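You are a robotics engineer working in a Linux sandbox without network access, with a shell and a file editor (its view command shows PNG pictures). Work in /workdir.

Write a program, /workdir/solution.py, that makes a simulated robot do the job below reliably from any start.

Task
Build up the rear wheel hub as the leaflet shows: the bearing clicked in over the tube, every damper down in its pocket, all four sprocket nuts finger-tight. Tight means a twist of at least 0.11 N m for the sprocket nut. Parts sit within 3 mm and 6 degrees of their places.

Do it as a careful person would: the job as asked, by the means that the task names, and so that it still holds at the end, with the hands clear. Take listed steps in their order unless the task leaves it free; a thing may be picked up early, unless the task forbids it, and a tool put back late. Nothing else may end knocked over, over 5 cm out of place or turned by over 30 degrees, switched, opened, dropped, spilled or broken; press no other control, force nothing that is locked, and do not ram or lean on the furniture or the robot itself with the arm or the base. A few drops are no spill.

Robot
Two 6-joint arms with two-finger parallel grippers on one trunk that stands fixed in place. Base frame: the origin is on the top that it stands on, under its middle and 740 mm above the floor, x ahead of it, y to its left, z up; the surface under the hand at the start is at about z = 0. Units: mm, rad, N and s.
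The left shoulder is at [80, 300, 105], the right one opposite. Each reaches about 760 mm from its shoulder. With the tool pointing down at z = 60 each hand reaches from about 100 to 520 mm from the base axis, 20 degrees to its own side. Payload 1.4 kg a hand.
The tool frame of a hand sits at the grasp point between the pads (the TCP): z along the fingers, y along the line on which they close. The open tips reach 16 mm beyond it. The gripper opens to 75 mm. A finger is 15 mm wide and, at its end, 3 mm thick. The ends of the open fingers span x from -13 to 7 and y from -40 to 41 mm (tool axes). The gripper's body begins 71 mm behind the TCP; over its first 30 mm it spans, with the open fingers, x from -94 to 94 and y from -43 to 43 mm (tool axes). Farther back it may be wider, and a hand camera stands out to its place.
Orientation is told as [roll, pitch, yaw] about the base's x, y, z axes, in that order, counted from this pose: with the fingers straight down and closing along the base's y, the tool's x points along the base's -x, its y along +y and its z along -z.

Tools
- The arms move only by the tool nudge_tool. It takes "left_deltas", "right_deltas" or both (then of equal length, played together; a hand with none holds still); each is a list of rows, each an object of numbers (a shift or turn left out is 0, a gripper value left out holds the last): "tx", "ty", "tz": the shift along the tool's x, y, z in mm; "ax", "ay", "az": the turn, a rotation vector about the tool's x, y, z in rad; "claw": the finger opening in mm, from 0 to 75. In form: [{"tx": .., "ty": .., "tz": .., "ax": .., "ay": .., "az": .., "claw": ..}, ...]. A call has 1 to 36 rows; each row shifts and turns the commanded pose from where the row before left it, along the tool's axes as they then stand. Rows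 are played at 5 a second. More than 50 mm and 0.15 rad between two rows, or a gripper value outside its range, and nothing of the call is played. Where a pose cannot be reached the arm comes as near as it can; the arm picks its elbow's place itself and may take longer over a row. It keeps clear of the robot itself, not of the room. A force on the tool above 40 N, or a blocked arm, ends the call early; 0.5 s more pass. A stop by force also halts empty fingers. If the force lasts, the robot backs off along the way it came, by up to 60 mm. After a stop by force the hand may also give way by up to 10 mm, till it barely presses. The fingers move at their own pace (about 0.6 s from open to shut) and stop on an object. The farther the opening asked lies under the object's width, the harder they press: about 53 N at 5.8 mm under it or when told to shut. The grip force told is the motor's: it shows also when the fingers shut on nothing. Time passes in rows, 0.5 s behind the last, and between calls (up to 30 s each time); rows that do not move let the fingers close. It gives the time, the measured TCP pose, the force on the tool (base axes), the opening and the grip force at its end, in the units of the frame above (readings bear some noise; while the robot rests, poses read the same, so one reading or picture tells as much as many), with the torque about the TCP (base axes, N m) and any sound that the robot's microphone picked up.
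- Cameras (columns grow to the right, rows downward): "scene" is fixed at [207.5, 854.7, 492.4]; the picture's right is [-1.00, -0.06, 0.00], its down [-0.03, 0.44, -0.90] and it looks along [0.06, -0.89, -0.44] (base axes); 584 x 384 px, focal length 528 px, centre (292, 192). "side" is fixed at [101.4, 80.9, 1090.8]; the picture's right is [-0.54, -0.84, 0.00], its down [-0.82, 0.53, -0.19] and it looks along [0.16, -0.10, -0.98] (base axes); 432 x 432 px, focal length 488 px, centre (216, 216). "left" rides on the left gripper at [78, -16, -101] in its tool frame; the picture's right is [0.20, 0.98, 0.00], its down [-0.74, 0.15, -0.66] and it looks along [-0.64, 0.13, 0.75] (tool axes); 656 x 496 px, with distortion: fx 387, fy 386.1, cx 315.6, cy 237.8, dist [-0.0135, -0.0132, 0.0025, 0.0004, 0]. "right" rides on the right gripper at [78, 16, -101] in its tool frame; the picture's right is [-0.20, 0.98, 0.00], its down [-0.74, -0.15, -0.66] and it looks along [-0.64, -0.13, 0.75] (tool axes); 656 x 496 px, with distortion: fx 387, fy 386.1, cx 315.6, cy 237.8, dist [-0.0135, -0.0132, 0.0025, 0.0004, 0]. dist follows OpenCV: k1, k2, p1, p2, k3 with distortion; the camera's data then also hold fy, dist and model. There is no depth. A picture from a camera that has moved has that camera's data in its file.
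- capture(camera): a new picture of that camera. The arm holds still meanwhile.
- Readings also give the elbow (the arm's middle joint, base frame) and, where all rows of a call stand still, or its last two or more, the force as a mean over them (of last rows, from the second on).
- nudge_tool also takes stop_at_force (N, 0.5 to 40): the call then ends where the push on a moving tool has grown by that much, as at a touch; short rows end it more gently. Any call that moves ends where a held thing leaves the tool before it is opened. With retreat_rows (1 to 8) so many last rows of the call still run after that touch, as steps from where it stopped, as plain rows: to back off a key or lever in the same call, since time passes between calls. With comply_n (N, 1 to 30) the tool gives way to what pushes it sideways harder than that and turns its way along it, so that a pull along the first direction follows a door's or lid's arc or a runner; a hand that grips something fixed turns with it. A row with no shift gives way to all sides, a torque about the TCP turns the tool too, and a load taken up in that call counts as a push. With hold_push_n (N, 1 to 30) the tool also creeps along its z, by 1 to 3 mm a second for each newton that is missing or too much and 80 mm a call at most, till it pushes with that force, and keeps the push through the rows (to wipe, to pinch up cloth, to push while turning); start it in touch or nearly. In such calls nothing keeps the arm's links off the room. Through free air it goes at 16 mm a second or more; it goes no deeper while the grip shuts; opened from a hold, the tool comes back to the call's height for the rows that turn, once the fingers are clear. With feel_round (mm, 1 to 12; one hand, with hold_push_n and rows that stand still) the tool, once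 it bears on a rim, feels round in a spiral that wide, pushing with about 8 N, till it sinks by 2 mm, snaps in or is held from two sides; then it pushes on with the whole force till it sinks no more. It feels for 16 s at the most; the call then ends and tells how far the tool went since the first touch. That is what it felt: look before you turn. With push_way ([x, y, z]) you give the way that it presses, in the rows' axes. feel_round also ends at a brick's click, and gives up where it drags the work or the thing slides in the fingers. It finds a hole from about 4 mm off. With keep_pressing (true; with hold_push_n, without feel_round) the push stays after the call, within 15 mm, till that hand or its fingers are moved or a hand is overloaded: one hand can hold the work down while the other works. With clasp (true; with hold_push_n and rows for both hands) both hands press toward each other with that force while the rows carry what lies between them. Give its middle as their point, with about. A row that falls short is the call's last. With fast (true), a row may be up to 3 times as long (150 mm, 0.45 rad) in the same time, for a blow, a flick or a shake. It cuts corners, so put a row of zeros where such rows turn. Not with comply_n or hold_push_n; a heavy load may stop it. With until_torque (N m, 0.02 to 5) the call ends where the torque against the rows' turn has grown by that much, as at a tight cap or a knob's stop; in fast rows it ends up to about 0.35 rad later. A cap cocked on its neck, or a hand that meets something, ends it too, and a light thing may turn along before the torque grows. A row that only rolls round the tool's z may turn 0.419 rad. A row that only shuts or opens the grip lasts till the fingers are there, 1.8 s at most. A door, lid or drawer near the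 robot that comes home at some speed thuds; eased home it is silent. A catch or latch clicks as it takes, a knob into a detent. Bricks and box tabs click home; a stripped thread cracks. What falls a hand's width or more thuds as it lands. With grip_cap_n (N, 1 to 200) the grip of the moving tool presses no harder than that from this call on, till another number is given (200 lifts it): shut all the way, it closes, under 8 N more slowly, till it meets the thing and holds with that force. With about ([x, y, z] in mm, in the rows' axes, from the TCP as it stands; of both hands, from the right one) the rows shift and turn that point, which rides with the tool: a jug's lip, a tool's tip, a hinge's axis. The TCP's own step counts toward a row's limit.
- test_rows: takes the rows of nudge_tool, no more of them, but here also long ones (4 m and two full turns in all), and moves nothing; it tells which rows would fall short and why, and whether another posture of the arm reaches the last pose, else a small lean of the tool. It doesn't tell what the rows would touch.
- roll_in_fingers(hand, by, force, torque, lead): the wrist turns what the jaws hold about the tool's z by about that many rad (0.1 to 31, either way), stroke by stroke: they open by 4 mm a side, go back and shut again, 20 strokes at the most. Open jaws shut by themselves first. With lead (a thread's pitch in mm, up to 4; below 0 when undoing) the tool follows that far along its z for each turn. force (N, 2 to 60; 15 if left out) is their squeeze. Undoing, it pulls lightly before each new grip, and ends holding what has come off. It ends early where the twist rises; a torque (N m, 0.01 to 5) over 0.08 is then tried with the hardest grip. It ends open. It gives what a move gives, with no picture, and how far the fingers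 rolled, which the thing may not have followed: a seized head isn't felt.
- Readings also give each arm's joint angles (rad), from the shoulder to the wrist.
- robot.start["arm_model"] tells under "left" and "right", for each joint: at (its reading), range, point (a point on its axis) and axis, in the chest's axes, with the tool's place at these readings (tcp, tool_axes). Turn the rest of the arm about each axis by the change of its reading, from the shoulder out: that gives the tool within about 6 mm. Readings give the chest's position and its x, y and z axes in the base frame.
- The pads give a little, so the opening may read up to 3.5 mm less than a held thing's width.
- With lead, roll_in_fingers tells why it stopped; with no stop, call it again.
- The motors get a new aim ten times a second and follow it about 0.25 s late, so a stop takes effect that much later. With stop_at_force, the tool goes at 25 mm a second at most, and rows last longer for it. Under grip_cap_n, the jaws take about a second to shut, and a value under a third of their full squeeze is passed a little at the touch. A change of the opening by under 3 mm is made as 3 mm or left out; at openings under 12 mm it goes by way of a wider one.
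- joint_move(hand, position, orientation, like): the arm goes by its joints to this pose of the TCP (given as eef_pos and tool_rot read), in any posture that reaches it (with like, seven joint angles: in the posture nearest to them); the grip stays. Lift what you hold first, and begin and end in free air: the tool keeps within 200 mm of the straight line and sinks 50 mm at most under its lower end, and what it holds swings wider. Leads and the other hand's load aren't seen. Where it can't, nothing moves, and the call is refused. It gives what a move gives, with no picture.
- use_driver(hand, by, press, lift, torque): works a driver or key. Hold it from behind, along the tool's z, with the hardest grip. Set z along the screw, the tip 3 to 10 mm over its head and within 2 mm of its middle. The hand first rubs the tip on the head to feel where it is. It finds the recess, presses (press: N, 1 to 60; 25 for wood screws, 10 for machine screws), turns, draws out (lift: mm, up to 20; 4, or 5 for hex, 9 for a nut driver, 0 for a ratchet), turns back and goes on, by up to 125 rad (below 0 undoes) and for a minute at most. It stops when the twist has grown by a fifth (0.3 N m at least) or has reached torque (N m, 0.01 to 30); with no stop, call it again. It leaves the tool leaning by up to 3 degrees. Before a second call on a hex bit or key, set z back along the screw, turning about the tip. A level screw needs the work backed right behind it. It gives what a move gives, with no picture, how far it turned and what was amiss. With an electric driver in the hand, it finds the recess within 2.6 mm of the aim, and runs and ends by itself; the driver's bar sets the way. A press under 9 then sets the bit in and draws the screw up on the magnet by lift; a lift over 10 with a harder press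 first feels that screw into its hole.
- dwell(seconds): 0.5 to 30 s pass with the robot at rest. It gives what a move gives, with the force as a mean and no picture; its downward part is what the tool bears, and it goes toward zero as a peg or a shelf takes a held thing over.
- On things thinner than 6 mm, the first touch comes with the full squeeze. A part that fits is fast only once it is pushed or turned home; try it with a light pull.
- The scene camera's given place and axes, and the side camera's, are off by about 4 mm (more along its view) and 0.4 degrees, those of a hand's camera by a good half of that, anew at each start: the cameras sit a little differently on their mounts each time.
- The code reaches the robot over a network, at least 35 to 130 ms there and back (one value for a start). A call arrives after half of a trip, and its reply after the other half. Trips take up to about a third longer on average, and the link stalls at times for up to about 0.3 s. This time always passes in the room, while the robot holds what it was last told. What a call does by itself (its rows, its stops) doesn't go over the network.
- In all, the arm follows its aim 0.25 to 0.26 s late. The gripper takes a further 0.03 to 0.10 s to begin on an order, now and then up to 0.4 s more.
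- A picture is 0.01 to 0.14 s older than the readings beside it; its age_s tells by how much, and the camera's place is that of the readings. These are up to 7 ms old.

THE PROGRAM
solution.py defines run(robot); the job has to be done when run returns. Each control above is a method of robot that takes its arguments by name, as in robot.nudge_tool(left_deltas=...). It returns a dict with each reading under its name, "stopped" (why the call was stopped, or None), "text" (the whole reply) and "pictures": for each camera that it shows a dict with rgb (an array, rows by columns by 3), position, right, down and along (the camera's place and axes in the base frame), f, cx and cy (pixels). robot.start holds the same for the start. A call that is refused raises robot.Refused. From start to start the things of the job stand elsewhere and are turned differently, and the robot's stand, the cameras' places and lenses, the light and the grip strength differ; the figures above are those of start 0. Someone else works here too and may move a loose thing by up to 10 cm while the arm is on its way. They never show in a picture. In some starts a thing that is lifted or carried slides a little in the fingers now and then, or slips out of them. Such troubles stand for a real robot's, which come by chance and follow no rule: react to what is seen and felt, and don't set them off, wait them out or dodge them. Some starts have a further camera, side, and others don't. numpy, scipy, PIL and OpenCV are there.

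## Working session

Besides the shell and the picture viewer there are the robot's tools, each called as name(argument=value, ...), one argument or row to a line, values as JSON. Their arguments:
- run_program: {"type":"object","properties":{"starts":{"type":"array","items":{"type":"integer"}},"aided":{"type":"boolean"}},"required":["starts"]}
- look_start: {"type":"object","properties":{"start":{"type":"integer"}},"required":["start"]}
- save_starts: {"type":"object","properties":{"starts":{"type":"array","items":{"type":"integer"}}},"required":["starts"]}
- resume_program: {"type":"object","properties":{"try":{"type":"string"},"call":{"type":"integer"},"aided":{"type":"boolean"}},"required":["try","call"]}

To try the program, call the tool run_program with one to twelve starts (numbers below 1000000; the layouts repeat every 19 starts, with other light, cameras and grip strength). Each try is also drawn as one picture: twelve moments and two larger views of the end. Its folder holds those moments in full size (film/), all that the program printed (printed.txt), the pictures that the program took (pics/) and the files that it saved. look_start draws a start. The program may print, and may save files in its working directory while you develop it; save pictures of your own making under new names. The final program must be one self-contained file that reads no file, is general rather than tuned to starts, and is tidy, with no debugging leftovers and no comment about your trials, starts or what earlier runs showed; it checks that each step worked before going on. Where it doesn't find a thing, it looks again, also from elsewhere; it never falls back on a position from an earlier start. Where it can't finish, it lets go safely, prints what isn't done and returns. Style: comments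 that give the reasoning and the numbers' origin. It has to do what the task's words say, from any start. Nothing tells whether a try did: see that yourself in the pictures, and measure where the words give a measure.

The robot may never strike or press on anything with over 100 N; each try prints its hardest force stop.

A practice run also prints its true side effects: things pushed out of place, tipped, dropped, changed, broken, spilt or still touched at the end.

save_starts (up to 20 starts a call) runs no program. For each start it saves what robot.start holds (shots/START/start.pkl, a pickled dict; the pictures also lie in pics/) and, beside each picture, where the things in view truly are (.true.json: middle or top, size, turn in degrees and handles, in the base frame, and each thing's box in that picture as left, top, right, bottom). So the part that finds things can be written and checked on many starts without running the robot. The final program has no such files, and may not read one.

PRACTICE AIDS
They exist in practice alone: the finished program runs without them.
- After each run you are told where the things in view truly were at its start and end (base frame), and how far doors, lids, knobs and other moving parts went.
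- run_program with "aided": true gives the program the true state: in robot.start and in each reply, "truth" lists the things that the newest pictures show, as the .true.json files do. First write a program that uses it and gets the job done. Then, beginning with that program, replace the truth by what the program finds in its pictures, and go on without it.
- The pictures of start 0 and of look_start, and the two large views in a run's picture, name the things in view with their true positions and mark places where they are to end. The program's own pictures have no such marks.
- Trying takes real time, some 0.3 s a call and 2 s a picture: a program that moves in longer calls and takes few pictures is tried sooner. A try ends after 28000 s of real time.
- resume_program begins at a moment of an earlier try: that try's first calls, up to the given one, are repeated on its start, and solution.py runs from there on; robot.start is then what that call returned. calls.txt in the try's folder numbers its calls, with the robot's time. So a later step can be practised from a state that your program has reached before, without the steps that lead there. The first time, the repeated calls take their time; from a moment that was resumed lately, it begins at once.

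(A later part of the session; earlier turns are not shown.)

```bash
cd /workdir && cat src/60_room.py src/65_plans.py
```

```text
# ---------------------------------------------------------------- keeping clear of things

FAR = 45.0  # gaps beyond this aren't told apart
TRAVEL_GAP = 18.0  # the arm cuts corners and sags by about a centimetre
TRAVEL_FLOOR = 42.0  # with that gap, above the tallest loose part, wherever someone may have put it
FOOT = block([-40, -108, -105], [41, 108, -33])  # about the arm's base


def gap_to_self(side, q, points):
    """How far the hand's points stay off the arm's foot and its upper arm. The sizes are where test_rows balks, and 5 mm."""
    least = np.where(points[:, 0] > 35, 42, 52)  # the camera's points, and the others
    points, joints = apply(forward(side, q), points), arm_points(side, q)
    beside, upper = points - joints[..., :1, :], joints[..., 1:2, :] - joints[..., :1, :]
    along = np.clip((beside * upper).sum(-1, keepdims=True) / UPPER_ARM ** 2, 0, 1)
    return np.minimum(np.linalg.norm(beside - along * upper, axis=-1) - least, FOOT.distance(points - arm_base(side))).min(-1)


class Room:
    """All that is known to stand on the table."""

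    def __init__(self):
        self.things = [Thing(STAND, np.eye(4))]
        self.board = self.mat = None
        self.assembly = []  # the hub and what is on it, from below
        self.base = None  # the topmost big thing of the assembly, which takes the next part
        self.chance = np.random.default_rng(0)

    def furnish(self, landmarks):
        """Takes in the big things, and what goes with them."""
        self.board, self.base = landmarks[BOARD], landmarks[HUB]
        square = turn(Z, yaw_of(self.board.pose))
        self.mat = Thing(MAT, shift(*place(self.base.pose)[:2]) @ square)
        bars = Thing(BARS, shift(*place(landmarks[SPROCKET].pose)[:2], BOARD_TOP) @ square)
        self.things += [*landmarks.values(), self.mat, bars, Thing(SURROUNDINGS, self.board.pose)]
        self.assembly.append(self.base)

    def besides(self, *these):
        return [thing for thing in self.things if thing not in these]

    def loose(self, *kinds):
        return [thing for thing in self.besides(*self.assembly) if thing.kind in kinds]

    def move_assembly(self, pose):
        change = rigid(pose @ inverse(self.base.pose))
        for thing in self.assembly:
            thing.pose = change @ thing.pose

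    def gaps(self, points, without=(), floor=0.0):
        flat = points.reshape(-1, 3)
        gaps = np.minimum(flat[:, 2] - floor, 2 * FAR)
        for thing in self.besides(*without):
            corners = apply(thing.pose, thing.kind.points)
            near = np.flatnonzero(((flat > corners.min(0) - 2 * FAR) & (flat < corners.max(0) + 2 * FAR)).all(1))
            local = apply(inverse(thing.pose), flat[near])
            for solid in thing.kind.bulk:
                close = np.linalg.norm(local - solid.middle, axis=1) - solid.radius < gaps[near]
                gaps[near[close]] = np.minimum(gaps[near[close]], solid.distance(local[close]))
        return gaps.reshape(points.shape[:-1])

    def clearance(self, arm, q, opening, without=(), load=None, floor=0.0):
        """The least gap of the hand, the forearm and a load's points, for each set of joint angles."""
        points = hand_points(arm.side, opening)
        # The robot stops short of itself by the angles that it reads, but it is the true ones that would touch.
        inner = np.minimum(gap_to_self(arm.side, q, points), gap_to_self(arm.side, q + arm.slack(q, arm.errors), points))
        # The form is known less well far from the tips: 4 mm less at 100 mm.
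        radii = 0.04 * (TIP - points[:, 2])
        points, radii = np.vstack([points, [-WRIST_TO_TCP[0], 0, -120]]), np.r_[radii, 36]
        if load is not None:
            points, radii = np.vstack([points, load]), np.r_[radii, np.zeros(len(load))]
        _, elbow, pitch, wrist = np.moveaxis(arm.links(q)[..., None, :], -3, 0)
        gaps = self.gaps(np.concatenate([apply(arm.tool_at(q), points), elbow, (elbow + pitch) / 2, pitch, wrist], -2), without, floor)
        return np.minimum(np.minimum(gaps - np.r_[radii, 55, 45, 50, 55], FAR).min(-1), inner)

    def routes(self, arm, goal, opening):
        """Ways by the joints from the arm's present goal to another, the clear and short ones first."""
        load = apply(arm.hold, arm.held.kind.points) if arm.held else None
        start, tight = arm.goal, []
        ways = [[goal]] + [[lifted(start, up), lifted(goal, down), goal] for up, down in SWINGS]
        ways += [[lifted(start, 0.3), np.r_[start[0], HIGH, start[4:]], np.r_[goal[0], HIGH, goal[4:]], lifted(goal, 0.3), goal]]
        # Where those won't do, the joints take turns in a chance order, or make a detour.
        mixes = start + (goal - start) * self.chance.random((40, 2, 6)).round() + self.chance.normal(0, 0.12, (40, 1, 6))
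        ways += [[lifted(start, 0.1), *lifted(np.clip(mix, LOWER + 0.1, UPPER - 0.1), 0.3), lifted(goal, 0.1), goal] for mix in mixes]
        for corners in ways:
            path = np.vstack([start, arm.filled(corners, 14.0)])
            gaps = self.clearance(arm, path, opening, [arm.held], load)
            heights = self.clearance(arm, path, opening, self.things, load, TRAVEL_FLOOR)
            along = np.r_[0, np.cumsum(np.linalg.norm(np.diff(place(forward(arm.side, path)), axis=0), axis=1))]
            # Both ends may be tight, but the way has to open out from them.
            lack = max((np.minimum(np.minimum(has[0] + slope * along, has[-1] + slope * (along[-1] - along)) - 2, TRAVEL_GAP) - has).max()
                       for has, slope in ((gaps, 0.15), (heights, 0.3)))
            if lack <= 0:
                yield corners
            elif gaps.min() > min(gaps[0], gaps[-1], 8) - 2:
                tight.append((lack, len(tight), corners))
        yield from (corners for _, _, corners in sorted(tight))


SWINGS = sorted(((up, down) for up in (0, 0.12, 0.25, 0.45) for down in (0, 0.12, 0.25, 0.45) if up + down), key=sum)
HIGH = [-0.45, 1.8, 1.35]  # shoulder, elbow and wrist with the tips some 220 mm up
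# ---------------------------------------------------------------- how to hold a part, and where it goes

class Grip:
    """A way to hold a part, in the part's frame.

    The fingers close on point, along the y axis turned by yaw, and their tips reach overlap beyond it.
    The tool leans by lean about that closing line. slack is how much wider than width they come down.
    endwise: the fingers close along the z axis instead, on the ends of a part that lies on its side.
    """

    def __init__(self, point, yaw, overlap, lean, width, slack=12.0, cost=0.0, endwise=0):
        self.lean, self.width, self.opening = lean * DEG, width, min(width + slack, OPEN)
        facing = turn(Z, yaw * DEG) @ turn(X, endwise * 90 * DEG)
        self.closing = facing[:3, 1]
        self.cost = cost + (lean / 16) ** 2
        # The pad's middle moves toward -x as the fin widens.
        self.pad = np.array([0.5 - 0.3 * overlap, 0, TIP - overlap])
        self.tool = shift(*point) @ facing @ TOOL_DOWN @ turn(Y, self.lean) @ shift(*-self.pad)

    def as_held(self, hold):
        """The grip as it has turned out."""
        grip = copy.copy(self)
        grip.tool = inverse(hold)
        return grip


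def leans(most, step=8):
    return range(-most, most + 1, step)


def damper_grips(height, overlap, leans):
    """Across one block from its inner face to its rim, or along it from the slot to its end."""
    across = [Grip((37.9, 12.8 * side, height), 103 * side + half, overlap, lean, 31.7)
              for side in (1, -1) for half in (0, 180) for lean in leans]
    along = [Grip((41.5, 21.5 * side, height), half, overlap, lean, 31.0, 7.0, 1.5)
             for side in (1, -1) for half in (0, 180) for lean in leans]
    return across + along


# Grips that leave a part's lower end free to enter its seat.
FINE_GRIPS = {
    TUBE: [Grip((0, 0, 38), 0, 5, lean, 19.0) for lean in leans(24)],
    BEARING: [Grip((0, 0, 10), 0, 2.5, lean, 36.6) for lean in leans(16)],
    DAMPER: damper_grips(15, 4, leans(24)),
    CARRIER: [Grip((0, 0, 30), 0, 4, lean, 50.0) for lean in leans(16, 4)],
    # Through two neighbouring lightening holes, whose nearest edges are 44.6 mm apart; less deep where it lies flat.
    SPROCKET: [Grip((24.05, 24.05, 3), 45 + half, overlap, lean, 48.0, 15.0, cost)
               for overlap, cost in ((2.5, 0), (1.3, 6)) for half in (0, 180) for lean in leans(8, 4)],
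    # Leaning back brings the wrist over the nut, so that it can turn farther at a long reach.
    NUT: [Grip((0, 0, 8.5), 0, 4, lean, 12.8) for lean in range(-20, 1, 4)],
    COLLAR: [Grip((0, 0, 20), 0, 4, lean, 21.7) for lean in leans(24)],
}
# Grips from any side, to shift a part or to stand it up.
ANY_LEAN = range(-180, 180, 6)
ROUGH_GRIPS = {
    TUBE: [Grip((0, 0, 28), 0, 3.5, lean, 19.0) for lean in ANY_LEAN],
    BEARING: [Grip((0, 0, 6), 0, 2.5, lean, 36.6) for lean in ANY_LEAN],
    DAMPER: damper_grips(11, 4, ANY_LEAN),
    # The pads may meet a nut's flats (12.8) or its flange (17). Close by the board's edge it is taken by its very top.
    NUT: [Grip((0, 0, 3.5 if abs(lean) > 125 else height), yaw, 2, lean, 15.5, slack, cost) for yaw in (0, 15, 30, 45)
          for height, slack, cost in ((7.5, 10, 0), (11, 5, 10)) for lean in ANY_LEAN],
    COLLAR: [Grip((0, 0, 14), 0, 3.5, lean, 21.7) for lean in ANY_LEAN],
}
# These only fetch a lying part out of a corner; they can't stand it up.
END_GRIPS = {kind: [Grip(kind.middle, 0, overlap, lean, kind.height, 7, 0, way) for way in (1, -1) for lean in leans(30, 6)]
             for kind, overlap in ((NUT, -0.5), (COLLAR, 1.0), (TUBE, 1.0), (BEARING, 0.0))}
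# From how many degrees of tilt a part that is let go rights itself: about half the angle at which it would tip.
RIGHTS_ITSELF = {TUBE: 10, COLLAR: 20, BEARING: 40, DAMPER: 30, NUT: 40}
HOVER = 42.0  # how far back along the tool a part is looked at before it is taken
OVER_MOUTH = 8.0  # how far above its seat's mouth a part has to go straight


def all_round(count):
    return turn(Z, np.arange(count) * 2 * np.pi / count)


def symmetries(kind):
    turns = all_round(kind.folds or 24)
    return np.vstack([turns, turns @ shift(z=kind.height) @ ON_HEAD]) if kind in (TUBE, BEARING, COLLAR) else turns


def fingertips_on(point, opening, halves=(0,)):
    return [Grip(point, half, 0, lean, opening, 0) for half in halves for lean in leans(12, 4)]


class Seat:
    """Where a kind of part goes, in the frame of the base that takes it.

    mouths:  its poses as it is about to enter; any free one will do. depth: how far it then goes down.
    stages:  how far the fingers are told to bring it, and how far it must then be seen to be in; step by step.
    twist:   by how many degrees it may be turned to find its way.
    presses: ways to set the fingertips on its top.
    """

    def __init__(self, mouths, depth, stages, twist=0, presses=()):
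        self.mouths, self.depth, self.stages, self.twist, self.presses = mouths, depth, stages, twist * DEG, presses
        self.entry, self.enough = stages[-1]


SEATS = {
    TUBE: Seat(shift(z=SEAT_FLOOR) @ all_round(24), 44.3, [(9, 6), (20, 14)], 18, fingertips_on((0, 0, 44), 12)),
    BEARING: Seat(shift(z=BOSS_TOP) @ all_round(24), 9.7, [(8, 3)], 18, fingertips_on((0, 0, 12), 24)),
    DAMPER: Seat(shift(z=HUB_HEIGHT) @ all_round(4), 22, [(8.5, 6)], 2, fingertips_on((39, 0, 20), 26, (0, 180))),
    CARRIER: Seat(shift(z=POCKET_FLOOR + 20) @ all_round(4), 14, [(6, 2.6), (15, 11)], 3, fingertips_on((0, 0, CARRIER_BOSS), 38)),
    SPROCKET: Seat(shift(z=STUD_TOP) @ all_round(4), STUD_TOP - CARRIER_DISC, [(6, 2.6), (17, 13)], 1.5, fingertips_on((0, 0, 6), 60)),
    NUT: Seat(shift(*STUDS.T) @ shift(z=STUD_TOP), STUD_TOP - SPROCKET_TOP, [(8.5, 2.4)]),
    COLLAR: Seat(shift(z=CARRIER_BOSS + 0.2) @ all_round(24), 12.2, [(8, 5), (12.5, 8.5)], 18, fingertips_on((0, 0, 24), 13)),
}
TURN_STEPS = np.arange(120) * 3 * DEG


def turning_room(arm, grip, pose, heights):
    """For each of TURN_STEPS, the joints' room with a nut that is turned clockwise by it from a pose."""
    tools = shift(z=np.array(heights)[:, None]) @ pose @ turn(Z, -TURN_STEPS) @ grip.tool
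    return arm.spare(arm.joints_for(tools)).min(0)


class Plan:
    """An arm takes a part with a grip, and brings it to end: a mouth in the base's frame, or a pose on the table."""

    def __init__(self, cost, part, arm, grip, symmetry, end, seats):
        self.cost, self.part, self.arm, self.grip, self.symmetry, self.end, self.seats = cost, part, arm, grip, symmetry, end, seats
        self.seat, self.origin = SEATS[part.kind], part.pose @ symmetry

    def ending(self, cost, end, seats):
        plan = copy.copy(self)
        plan.cost, plan.end, plan.seats = cost, end, seats
        return plan


def cheapest(plans):
    return min((plan for plan in plans if np.isfinite(plan.cost)), key=lambda plan: plan.cost, default=None)


class Planner:
    def __init__(self, room, arms):
        self.room, self.arms = room, arms
        self.failures = Counter()  # by arm and grip, so that another is tried
        self.daring = 0.0  # mm by which the gaps are taken to be wider, where a part can't be reached otherwise

    def ease(self, arm, stages, opening, part, daring=0.0):
        """A cost for passing through tool poses (stages, options): infinite if out of reach or too near a thing."""
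        costs = np.full(stages.shape[1], np.inf)
        # Steeper than 70 degrees the gripper's body would meet the table anyway.
        able = np.flatnonzero(stages[0, :, 2, 2] < -0.34)
        if len(able):
            q = arm.joints_for(stages[:, able])
            room = arm.leeway(q).min(0)
            able, q, room = able[room > 0.04], q[:, room > 0.04], room[room > 0.04]
        if len(able):
            gaps = self.room.clearance(arm, q, opening, [part]) + self.daring + daring
            cost = 0.1 / room + 2 / np.maximum(gaps[0], 0.1) + 8 / np.maximum(gaps[-1], 0.1) + 0.05 * q[0, :, 5] ** 2
            costs[able] = np.where(gaps.min(0) > 0.8, cost, np.inf)
        return costs

    def taking(self, arm, grip, poses, part, daring=0.0):
        tools = poses @ grip.tool
        costs = self.ease(arm, tools @ shift(z=[[0], [-12], [-HOVER]]), grip.opening, part, daring)
        # The camera should have a clear sight of the part from where the hand hovers.
        able = np.isfinite(costs)
        if able.any():
            eyes, middles = place(tools[able] @ shift(z=-HOVER) @ inverse(arm.fingers)), apply(poses[able], part.kind.middle[None])[:, 0]
            sight = middles + np.linspace(0.1, 0.6, 6)[:, None, None] * (eyes - middles)
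            costs[able] += np.clip(6 - self.room.gaps(sight, [part], -FAR).min(0), 0, 7)
        # Fingers that close on a slope shove the part before they hold it.
        return costs + 3 * tools[:, 2, 1] ** 2 + 2 * tools[:, 2, 0] ** 2 + 1.5 * self.failures[arm, grip]

    def seating(self, arm, grip, part, mouths=None):
        """The easiest free mouth for a part that is held so: (cost, its pose in the base's frame)."""
        seat, base, strokes = SEATS[part.kind], self.room.base.pose, 0.0
        filled = [thing.middle[:2] for thing in self.room.assembly if thing.kind is part.kind and thing is not part]
        mouths = np.array([mouth for mouth in mouths or seat.mouths if all(
            np.linalg.norm(apply(base @ mouth, part.kind.middle)[:2] - other) > 20 for other in filled)])
        if part.kind is NUT:
            # A nut starts where the longest clockwise stroke does.
            able = np.array([turning_room(arm, grip, base @ mouth, (-seat.depth, OVER_MOUTH)) > 0.05 for mouth in mouths])
            steps = np.arange(len(TURN_STEPS))
            runs = np.cumprod(able[:, (steps[:, None] + steps) % len(steps)], axis=2).sum(2)
            mouths = mouths @ turn(Z, -TURN_STEPS[runs.argmax(1)] - 9 * DEG)
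            spans = runs.max(1) * TURN_STEPS[1]
            strokes = np.where(spans > 90 * DEG, 16 / np.maximum(spans, 1) - 4, np.inf)
        deepest = seat.depth if part.kind is NUT else seat.enough
        tools = shift(z=[[-deepest], [OVER_MOUTH]]) @ base @ mouths @ grip.tool
        costs = self.ease(arm, tools, grip.width + 5, part) + grip.cost + strokes
        return costs.min(), mouths[costs.argmin()]

    def direct(self, part):
        """The best plan that brings a part to its seat in one go, or None."""
        plans, turns = [], symmetries(part.kind)
        for arm in self.arms:
            for grip in FINE_GRIPS[part.kind]:
                cost, mouth = self.seating(arm, grip, part)
                if np.isfinite(cost):
                    costs = self.taking(arm, grip, part.pose @ turns, part) + cost
                    plans.append(Plan(costs.min(), part, arm, grip, turns[costs.argmin()], mouth, True))
        return cheapest(plans)

    def relayed(self, part):
        """The best plan that puts a part down elsewhere, more upright or within reach of the other arm, or None."""
        turns = symmetries(part.kind)
        for grips in (FINE_GRIPS[part.kind] + ROUGH_GRIPS.get(part.kind, []), END_GRIPS.get(part.kind, [])):
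            takes = []
            for arm in self.arms:
                own = []
                for grip in grips:
                    costs = self.taking(arm, grip, part.pose @ turns, part)
                    own.append(Plan(costs.min() + 0.15 * grip.cost, part, arm, grip, turns[costs.argmin()], None, False))
                takes += [plan for plan in sorted(own, key=lambda plan: plan.cost)[:4] if np.isfinite(plan.cost)]
            plan = self.putting(part, takes)
            if plan:
                return plan
        return None

    def free_spots(self, part):
        """Level places between the arms with room for a hand around the part, the roomiest first."""
        spots, board = np.array([[x, y, 0.0] for x in range(150, 461, 20) for y in range(-260, 341, 20)]), self.room.board
        radius = np.linalg.norm(part.kind.points[:, :2] - part.kind.middle[:2], axis=1).max()
        outside = beyond_board(board, spots)
        spots[:, 2] = np.where(outside < 0, BOARD_TOP, 0)
        free = np.minimum(self.room.gaps(spots + [0, 0, 8], [part, board], -100), np.abs(outside) + 18) - radius
        merit = np.minimum(free, 45) - 0.08 * np.max([np.linalg.norm(spots - arm_base(side), axis=1) for side in (1, -1)], 0)
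        chosen = []
        for spot in spots[[k for k in np.argsort(-merit) if free[k] > (26 if part.kind in RESTS else 8)]]:
            if all(np.linalg.norm(spot - other) > 50 for other in chosen):
                chosen.append(spot)
        return chosen[:8]

    def putting(self, part, takes):
        """The best of these ways to take a part, with the place to put it down from which it gets on best."""
        kind, yaws, options = part.kind, all_round(24), []
        seatings = [(self.seating(arm, grip, part)[0], arm, grip) for arm in self.arms for grip in FINE_GRIPS[kind]]
        seatings = [one for one in sorted(seatings, key=lambda one: one[0])[:8] if np.isfinite(one[0])]
        # A part that can't be brought upright at once is laid on its side, and stood up in a second go.
        tilts = [*range(0, RIGHTS_ITSELF.get(kind, 0) + 1, 10), *([90, 100] if kind in RESTS else [])]
        for spot in self.free_spots(part) if takes else []:
            upright = np.array([set_on(kind, yaw, *spot) for yaw in yaws])
            onward = np.min([self.taking(arm, grip, upright, part) + cost for cost, arm, grip in seatings] + [np.full(24, 30.0)], 0)
            if kind.folds != 1:
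                onward[:] = np.sort(onward)[4]
            for take in takes:
                ways = [(tilt, turn(take.grip.closing, -np.sign(take.grip.lean) * tilt * DEG)) for tilt in tilts]
                # The last resort is to shift it as it lies.
                for tilt, attitude in (ways if take.grip.closing[2] ** 2 < 0.5 else []) + [(130, turn(rotvec(take.origin)))]:
                    ends = yaws @ set_on(kind, attitude, 0, 0, 0)
                    ends[:, :3, 3] += spot
                    costs = self.ease(take.arm, shift(z=[[0.5], [25]]) @ ends @ take.grip.tool, take.grip.opening, part) + onward
                    if np.isfinite(costs.min()):
                        options.append((costs + take.cost + tilt / 5, ends, take))
                        break
        if not options:
            return None
        costs, ends, take = min(options, key=lambda option: option[0].min())
        extra = self.raising(part, ends) if tilt_of(ends[0]) > 60 * DEG else 0
        return take.ending(costs.min(), ends[(costs + extra).argmin()], False)

    def raising(self, part, poses):
        """For each of these poses on its side, the cost of taking a part so aslant that it can be stood up."""
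        turned = (poses[:, None] @ symmetries(part.kind)).reshape(-1, 4, 4)
        grips = [grip for grip in ROUGH_GRIPS[part.kind] if 50 * DEG < abs(grip.lean) < 62 * DEG]
        costs = np.array([self.taking(arm, grip, turned, part) for arm in self.arms for grip in grips])
        return np.minimum(costs.min(0).reshape(len(poses), -1).min(1), 30)

    def regripping(self, plan):
        """The easiest way to get hold again of a nut that is on its stud, or None."""
        plans = []
        for arm in self.arms:
            for grip in FINE_GRIPS[NUT]:
                cost, mouth = self.seating(arm, grip, plan.part, [plan.end])
                plans.append(Plan(cost + self.failures[arm, grip], plan.part, arm, grip, np.eye(4), mouth, True))
        return cheapest(plans)

    def pressing(self, plan):
        """The easiest way to set the fingertips on a part that is home. Its end is that pose of the part."""
        part, plans = plan.part, []
        homes = shift(z=-plan.seat.depth) @ plan.end @ all_round(part.kind.folds or 24)
        for arm in self.arms:
            for grip in plan.seat.presses:
                costs = self.ease(arm, shift(z=[[4], [22]]) @ self.room.base.pose @ homes @ grip.tool, grip.opening, part)
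                # A leaning fingertip touches with a corner, off the part's middle.
                cost = costs.min() + 8 * grip.cost + (arm is not plan.arm) + self.failures[arm, grip]
                plans.append(Plan(cost, part, arm, grip, np.eye(4), homes[costs.argmin()], True))
        return cheapest(plans)
```

```bash
cd /workdir && cat src/70_hands.py
```

```text
# ---------------------------------------------------------------- going about and looking

# Joint angles of the right arm from which its camera covers its half of the table; mirrored for the left.
SURVEY = np.array([[-0.1, -0.2, 1.76, 1.4, -0.42, 1.86], [0.12, -0.46, 1.98, 1.41, -0.45, 1.93],
                   [0.06, -0.33, 1.89, 1.41, 0.46, -1.03], [0.64, 0.39, 1.14, 1.12, 0.47, -1.77],
                   [0.71, 0.24, 1.29, 1.32, 0.45, -1.88], [0.0, -0.74, 1.97, 1.41, 0.17, -1.19],
                   [-0.35, -0.55, 2.02, 1.41, 0.46, -1.76]])
PARK = np.array([-0.35, -0.55, 1.9, 1.4, 0, 0])
LOOKOUT_RANGE = [-0.9, -0.8, 0.6, 0.8, -0.6, -1.95], [1.3, 0.9, 2.3, 1.47, 0.6, 1.95]
CELLS = np.array([[x, y, BOARD_TOP] for x in range(130, 551, 35) for y in range(-520, 521, 40)])  # the table within reach
FLEX = 0.3  # the joints give 2.2 N/mm and the links 7 N/mm: for each mm of lag that is read, the links bend by this


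class Stuck(Exception):
    """The job can't be finished."""


def own(arm, q):
    return q * [-arm.side, 1, 1, 1, -arm.side, -arm.side]


def in_axes(pose, spread):
    """The covariance in world axes of six deviations about and along a pose's own axes."""
    axes = np.kron(np.eye(2), pose[:3, :3])
    return axes @ np.diag(np.square(spread)) @ axes.T


def closeness(eyes, points):
    """From 0 to 1. A nut is plain to see from within 260 mm and 40 degrees of straight above."""
    distance = np.linalg.norm(points - eyes, axis=-1)
    return np.minimum(1, 260 / distance) ** 3 * np.minimum(1, (eyes - points)[..., 2] / distance / 0.75) ** 2


def sharpness(view, points):
    """How well a view shows each point and 20 mm around it, from 0 to 1."""
    return view.shows(points[:, None] + ring_points(20, 0, 6)).mean(1) ** 2 * closeness(place(view.pose), points)


class Eyes:
    """Knows what is where, and keeps that up to date."""

    def __init__(self, robot):
        self.room, self.arms = Room(), [Arm(robot, "right"), Arm(robot, "left")]
        self.samples = {}  # a view of each arm with its fingers open
        self.lost = []  # things that weren't where they were expected
        self.ghosts = []  # parts that seemed to be there from afar, and weren't from near

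    # ---- going about

    def travel(self, arm, goal, opening=None):
        for other in self.arms:
            if other is not arm:
                self.park(other)
        self.go(arm, goal, opening)

    def go(self, arm, goal, opening=None):
        arm.bias = np.zeros(3)
        for corners in islice(self.room.routes(arm, goal, max(arm.opening, opening or 0)), 8):
            path = np.vstack([arm.goal, arm.filled(corners), goal])
            arm.trim = np.zeros(6)
            if arm.can_play(path):
                arm.play(path, None if opening is None else {max(0, len(path) - 4): opening})
                return arm.find_command()
        arm.barred.append(goal)
        raise Trouble("the %s hand has no clear way" % arm.name)

    def park(self, arm):
        if np.abs(arm.goal - own(arm, PARK)).max() > 0.05:
            self.go(arm, own(arm, PARK))

    # ---- finding things

    def survey(self, wanted):
        """Calibrates both arms, and finds everything. Until then the hands stay over 150 mm up."""
        room, views = self.room, []
        for arm in self.arms:
            arm.play(arm.filled([own(arm, PARK)]), {0: OPEN})
        for swing in (0.0, 0.12, -0.12):
            for arm in self.arms:
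                for q in own(arm, SURVEY + [swing, 0, 0, 0, 0, 0]):
                    arm.play(arm.filled([q]))
                    views.append(arm.look())
                arm.play(arm.filled([own(arm, PARK)]))
                arm.fingers, self.samples[arm] = find_fingers(arm, [view.picture for view in views[-len(SURVEY):]]), views[-1]
            landmarks = calibrate(Calibration(self.arms), views)
            if len(landmarks) == 4:
                break
        else:
            raise Stuck("the board, the hub, the carrier and the sprocket aren't all to be seen")
        room.furnish(landmarks)
        room.things += find_leaflet([view.behind(room.besides(room.board, room.mat)) for view in views], room.board)
        wanted = [kind for kind in wanted if kind in RESTS]
        room.things += find_parts(views, views, room.board, room.mat, room.besides(), wanted)
        note([(thing.kind.name, thing.middle.round(), int(tilt_of(thing.pose) / DEG)) for thing in room.things])
        self.seek(list((Counter(wanted) - Counter(thing.kind for thing in room.things)).elements()), views=views)

    def look_out(self, points, need, screens):
        """Takes a free hand to where its camera shows the most of the points that need a look."""
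        options = []
        for arm in (arm for arm in self.arms if not arm.held):
            q = own(arm, self.room.chance.uniform(*LOOKOUT_RANGE, (5000, 6)))
            tools = arm.tool_at(q)
            # 105 mm clears what else lies about the table.
            q = q[(tools[:, 2, 3] > 105) & (tools[:, 2, 3] < 240) & (tools[:, 2, 2] < -0.65) & (tools[:, 0, 3] > 120) & (arm.spare(q) > 0.03)]
            cameras = arm.camera_at(q)
            x, y, z = np.moveaxis(apply(inverse(cameras), points), -1, 0)
            merit = ((np.abs(x) < 0.65 * z) & (np.abs(y + 0.2 * z) < 0.3 * z)) * closeness(place(cameras)[:, None], points) @ need
            q = q[np.argsort(-merit)[:60]]
            for joints in q[self.room.clearance(arm, q, OPEN) > 25][:20]:
                options.append((sharpness(self.samples[arm].taken_from(joints).behind(screens), points) @ need, arm, joints))
        for _, arm, joints in sorted(options, key=lambda option: -option[0])[:6]:
            try:
                self.travel(arm, joints, OPEN)
                return arm.look()
            except Trouble:
                if arm.reply["stopped"]:
                    raise
        raise Trouble("there is no place to look from")

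    def look_at(self, point):
        """A view of a point on the assembly, from where a hand is if that will do."""
        for arm in self.arms:
            view = self.samples[arm].taken_from(arm.joints).behind([])
            if arm.opening > 70 and view.framed(view.pixels(point[None]))[0] and np.linalg.norm(place(view.pose) - point) < 250:
                return arm.look()
        return self.look_out(point[None], np.ones(1), self.room.besides(*self.room.assembly))

    def seek(self, wanted, near=None, views=()):
        """Looks from ever new places until a thing of each wanted kind is found, first around a point."""
        room, wanted, views = self.room, list(wanted), list(views)
        need = np.ones(len(CELLS)) if near is None else 0.02 + np.exp(-(np.linalg.norm((CELLS - near)[:, :2], axis=1) / 110) ** 2)
        base_lost = room.base.kind in wanted
        for view in views if wanted else []:
            need *= 1 - 0.8 * sharpness(view.behind(room.besides()), CELLS)
        for look in range(22):
            if wanted and near is not None and near[2] > 45 and not base_lost:
                self.seek_on_top(wanted, near, look)
            if not wanted:
                break
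            known = room.besides(*(room.assembly if base_lost else []))
            view = self.look_out(CELLS, need, known).behind(known)
            views.append(view)
            need *= 1 - 0.85 * sharpness(view, CELLS)
            levels = [room.base.level] if base_lost else [BOARD_TOP, FEET[SPROCKET], 0.0]
            found = [big_thing_in(view, kind, levels) for kind in wanted if kind not in RESTS]
            # One miss from near may be the near view's fault; two at one place aren't, unless the part is nowhere else.
            ghosts = [ghost for ghost in self.ghosts if sum(np.linalg.norm(ghost.middle - other.middle) < 12 for other in self.ghosts) > 1]
            ghosts = ghosts if look < 8 else []
            small = [kind for kind in wanted if kind in RESTS]
            found += find_parts([view], views[-6:], room.board, room.mat, known + ghosts, small, True) if small else []
            note("  seek", [kind.name for kind in wanted], view.arm.name, place(view.pose).round(), [(one.kind.name, one.middle.round(), int(tilt_of(one.pose) / DEG)) for one in found if one])
            note("view", view, *[one for one in found if one])
            for thing in filter(None, found):
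                wanted.remove(thing.kind)
                if thing.kind is room.base.kind:
                    room.move_assembly(aligned(thing.kind, thing.pose, room.base.pose))
                else:
                    room.things.append(thing)

    def seek_on_top(self, wanted, near, look):
        """Looks on the big things for a part that fell from near: at once on one that lay below, and later on each in turn."""
        room = self.room
        stands = sorted([room.base] + room.loose(CARRIER, SPROCKET), key=lambda thing: np.linalg.norm((thing.middle - near)[:2]))
        below = np.linalg.norm((stands[0].middle - near)[:2]) < 100
        if look % 2 == 0 and (below or look > 2):
            stand = stands[0 if look < 6 else look // 2 % len(stands)]
            top = apply(stand.pose, ring_points(55, DECKS[stand.kind], 8))
            part = fallen_on(self.look_out(top, np.ones(len(top)), []), wanted[0], stand, room.things)
            if part:
                room.things.append(part)
                wanted.pop(0)

    def lose(self, thing, why):
        """Marks a thing to be sought, and gives the step up for now."""
        self.lost.append(thing)
        if thing is not self.room.base:
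            self.room.things.remove(thing)
        raise Trouble("the %s %s" % (thing.kind.name, why))

    # ---- seeing from near

    def heed_board(self, view, point):
        """Shifts the arm's model to suit the board's edge near a point. A finger may have a millimetre to spare there."""
        board = self.room.board
        edges = BOARD_RIM[::3][np.linalg.norm(apply(board.pose, BOARD_RIM[::3, :3]) - point, axis=1) < 90]
        if abs(beyond_board(board, point)) < 40 and len(edges):
            shape = Shape([edges])
            start = slid(shape, board.pose, view.behind(self.room.besides()), 14, 1.5)[1]
            fit = Fit(shape, start, [view], [1e-4, 1e-4, 1e-4, 3, 3, 0.05], (5, 3, 2), board.pose)
            if fit.share > 0.5 and fit.count > 12:
                view.arm.bias = view.arm.bias + place(board.pose) - place(fit.pose)
            note("  board", round(fit.share, 2), round(fit.count), view.arm.bias)

    def see_part(self, part, view):
        """Brings a loose part's pose up to date."""
        kind, shape, board = part.kind, part.kind.shape, self.room.board
        self.heed_board(view, part.middle)
        if view.behind(self.room.besides(part)).shows(apply(part.pose, kind.points)).mean() < 0.3:
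            return  # it is hidden from here, so the fingers will have to tell
        if kind in RESTS:
            seen = polished([part], [view], board)
            if not seen or seen.contrast < 0.66:
                # Some sides of a part show few edges, so what was seen from other sides isn't given up lightly.
                other = polished(sightings_at(view, part.middle, [kind], board, True)[:2], [view], board)
                note("   other", seen and (round(seen.score), round(seen.contrast, 2)), other and (round(other.score), round(other.contrast, 2), int(tilt_of(other.pose) / DEG)))
                seen = other if not seen or other and other.score > 1.3 * max(seen.score, 0) + 10 else seen
            note("  see", kind.name, seen and (round(seen.score), round(seen.contrast, 2), seen.flat, difference(seen.pose, part.pose) * [57, 57, 57, 1, 1, 1], "z", seen.pose[2, 3]))
            note("view", view, seen or part)
            if not seen or seen.contrast < (0.46 if looks_like(kind, seen.pose, view) else 0.72):
                self.ghosts.append(part)
                self.lose(part, "isn't where it was")
            part.pose, part.flat = seen.pose, seen.flat
        else:
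            expected, give = (levelled(part.pose, part.level), 0.003) if part.flat else (part.pose, 0.05)
            fit = Fit(shape, slid(shape, part.pose, view, 14, 1.5)[1], [view], [give, give, 0.05, 5, 5, 1.5], (4, 3, 2, 2), expected)
            note("  see", kind.name, fit.share, fit.count, difference(fit.pose, part.pose) * [57, 57, 57, 1, 1, 1])
            note("view", view, Thing(kind, fit.pose))
            if fit.share < 0.55:
                self.lose(part, "isn't where it was")
            part.pose = fit.pose

    def see_held(self, plan, view, doubt=0.6):
        """Brings the pose of the part in the fingers up to date. It may have tipped about the pads, or slid.

        doubt: 1 just after the grasp, and less later, or the picture's bias in distance would add up.
        """
        arm, part, shape = plan.arm, plan.part, plan.part.kind.shape
        view.behind(self.room.assembly)

        def fitted(tips, reach, spread):
            poses = [view.tool @ about(plan.grip.pad, turn(Y, tip * DEG)) @ arm.hold for tip in tips]
            starts = [slid(shape, pose, view, reach, reach / 16 + 0.5, level=False)[1] for pose in poses]
            return likeliest(shape, starts, view, in_axes(view.tool, spread), poses)

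        fit = fitted([0], 8, [0.02, 0.05, 0.05, 2 * doubt, 0.55, 0.7 * doubt])
        if fit.contrast < 0.62 or fit.share < 0.5:
            wide = fitted([0, -5, 5, -10, 10, -17, 17, -26, 26], 24, [0.05, 0.08, 0.1, 3, 1, 2.5])
            note("  wide", round(fit.share, 2), round(fit.score), round(fit.contrast, 2), "->", round(wide.share, 2), round(wide.score), round(wide.contrast, 2))
            # Over a seat a false fit can borrow the seat's edges, but it finds no larger share of the part's.
            if wide.score > 1.2 * fit.score + 10 and wide.share > fit.share + 0.08 and wide.contrast > min(0.6, fit.contrast + 0.15):
                fit = wide
        note("  held", part.kind.name, round(fit.share, 2), round(fit.score), round(fit.contrast, 2), difference(inverse(view.tool) @ fit.pose, arm.hold) * [57, 57, 57, 1, 1, 1], arm.opening)
        note("view", view, Thing(part.kind, fit.pose))
        if fit.contrast < (0.35 if shape.dark else 0.42):
            raise Trouble("the %s doesn't show in the fingers" % part.kind.name)
        part.pose, arm.hold = fit.pose, rigid(inverse(view.tool) @ fit.pose)

    def fit_base(self, view, flex=0.0):
        """Where the base shows. flex: how far the arm is bent up by a touch, which its readings don't tell."""
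        room, base = self.room, self.room.base
        view.behind(room.besides(*room.assembly[:room.assembly.index(base) + 1]))
        expected = shift(z=-flex) @ levelled(base.pose, base.level)
        give, shape, last = 0.003 + 0.008 * abs(flex), base.kind.shape, shift(z=-flex) @ base.pose
        # A carrier in the fingers hides nearly all of the hub; what little shows can't tell that it has gone.
        plain = len(view.edges_of(shape, last)) > 24
        # Where it isn't as last seen, the hand may have shoved it, turned it or tipped it.
        for reach, yaws, tip in [(8, [0], 0), (24, range(-12, 13, 3), 0.02)] if plain else [(2, [0], 0)]:
            starts = [slid(shape, last @ turn(Z, yaw * DEG), view, reach, reach / 16 + 0.5) for yaw in yaws]
            spread = [give + tip, give + tip, 0.03 + 3 * tip, 3, 3, 0.7 + abs(flex) + 50 * tip]
            fit = Fit(shape, max(starts, key=lambda start: start[0])[1], [view], spread, (4, 3, 2, 2), expected)
            note("  base", base.kind.name, round(fit.share, 2), round(fit.count), difference(fit.pose, levelled(base.pose, base.level)) * [57, 57, 57, 1, 1, 1])
            note("view", view, Thing(base.kind, fit.pose))
            if fit.share > 0.5 and fit.count > 4:
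                return fit.pose
        if plain:
            self.lose(base, "isn't where it was")
        return last

    def see_base(self, view):
        self.room.move_assembly(self.fit_base(view))

    def see_seated(self, plan):
        """Finds a part in its seat: how far above home it stands, and its tilt. Both are None if it doesn't show."""
        part, seat, shape = plan.part, plan.seat, plan.part.kind.shape
        view = self.look_at(apply(self.room.base.pose @ plan.end, part.kind.middle * [1, 1, 0]))
        self.see_base(view)
        view.behind(self.room.besides(part))
        home = self.room.base.pose @ shift(z=-seat.depth) @ plan.end
        fit = likeliest(shape, list(shift(z=np.arange(0, seat.depth + 1, 2.5)) @ home), view, [0.02, 0.02, 0.03, 0.6, 0.6, 2])
        if fit.contrast < 0.6 or fit.share < 0.55:
            middle = apply(home, part.kind.middle)
            cocked = [slid(shape, shift(z=high) @ about(middle, turn(axis, tilt * DEG)) @ home, view, 8, 1.5)[1]
                      for high in (0.3 * seat.depth, 0.7 * seat.depth) for tilt in (8, 18) for axis in ring_points(1, 0, 8)]
            free = likeliest(shape, cocked, view, [0.1, 0.1, 0.05, 2, 2, 3])
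            note("  cocked?", round(fit.share, 2), round(fit.score), round(fit.contrast, 2), "->", round(free.share, 2), round(free.score), round(free.contrast, 2))
            fit = free if free.score > 1.3 * fit.score + 15 else fit
        high, tilt = (apply(fit.pose, part.kind.middle) - apply(home, part.kind.middle))[2], tilt_of(inverse(home) @ fit.pose)
        note("  seated", part.kind.name, round(fit.share, 2), round(fit.score), round(fit.contrast, 2), "high", float(high), "tilt", float(tilt / DEG), difference(fit.pose, home)[3:5])
        note("view", view, Thing(part.kind, fit.pose))
        if fit.contrast < 0.5:
            return None, None
        part.pose = fit.pose
        return high, tilt

    def nut_depth(self, plan, guess):
        """How far a nut has gone down its stud, or None. On the stud's axis the picture tells it to 0.2 mm."""
        view = plan.arm.look()
        self.see_base(view)
        mouth = self.room.base.pose @ plan.end
        poses = [mouth @ shift(z=-guess - more) @ turn(Z, yaw * DEG) for more in (-2, -0.7, 0.7, 2) for yaw in (0, 20, 40)]
        fit = likeliest(NUT.shape, poses, view.behind([]), [0.01, 0.01, 0.2, 0.2, 0.2, 1.5])
        depth = place(mouth)[2] - place(fit.pose)[2]
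        note("  nut depth", float(depth), "guess", float(guess), round(fit.share, 2), round(fit.contrast, 2), plan.arm.opening, plan.arm.twist)
        note("view", view, Thing(NUT, fit.pose))
        return depth if fit.contrast > 0.56 else None
```

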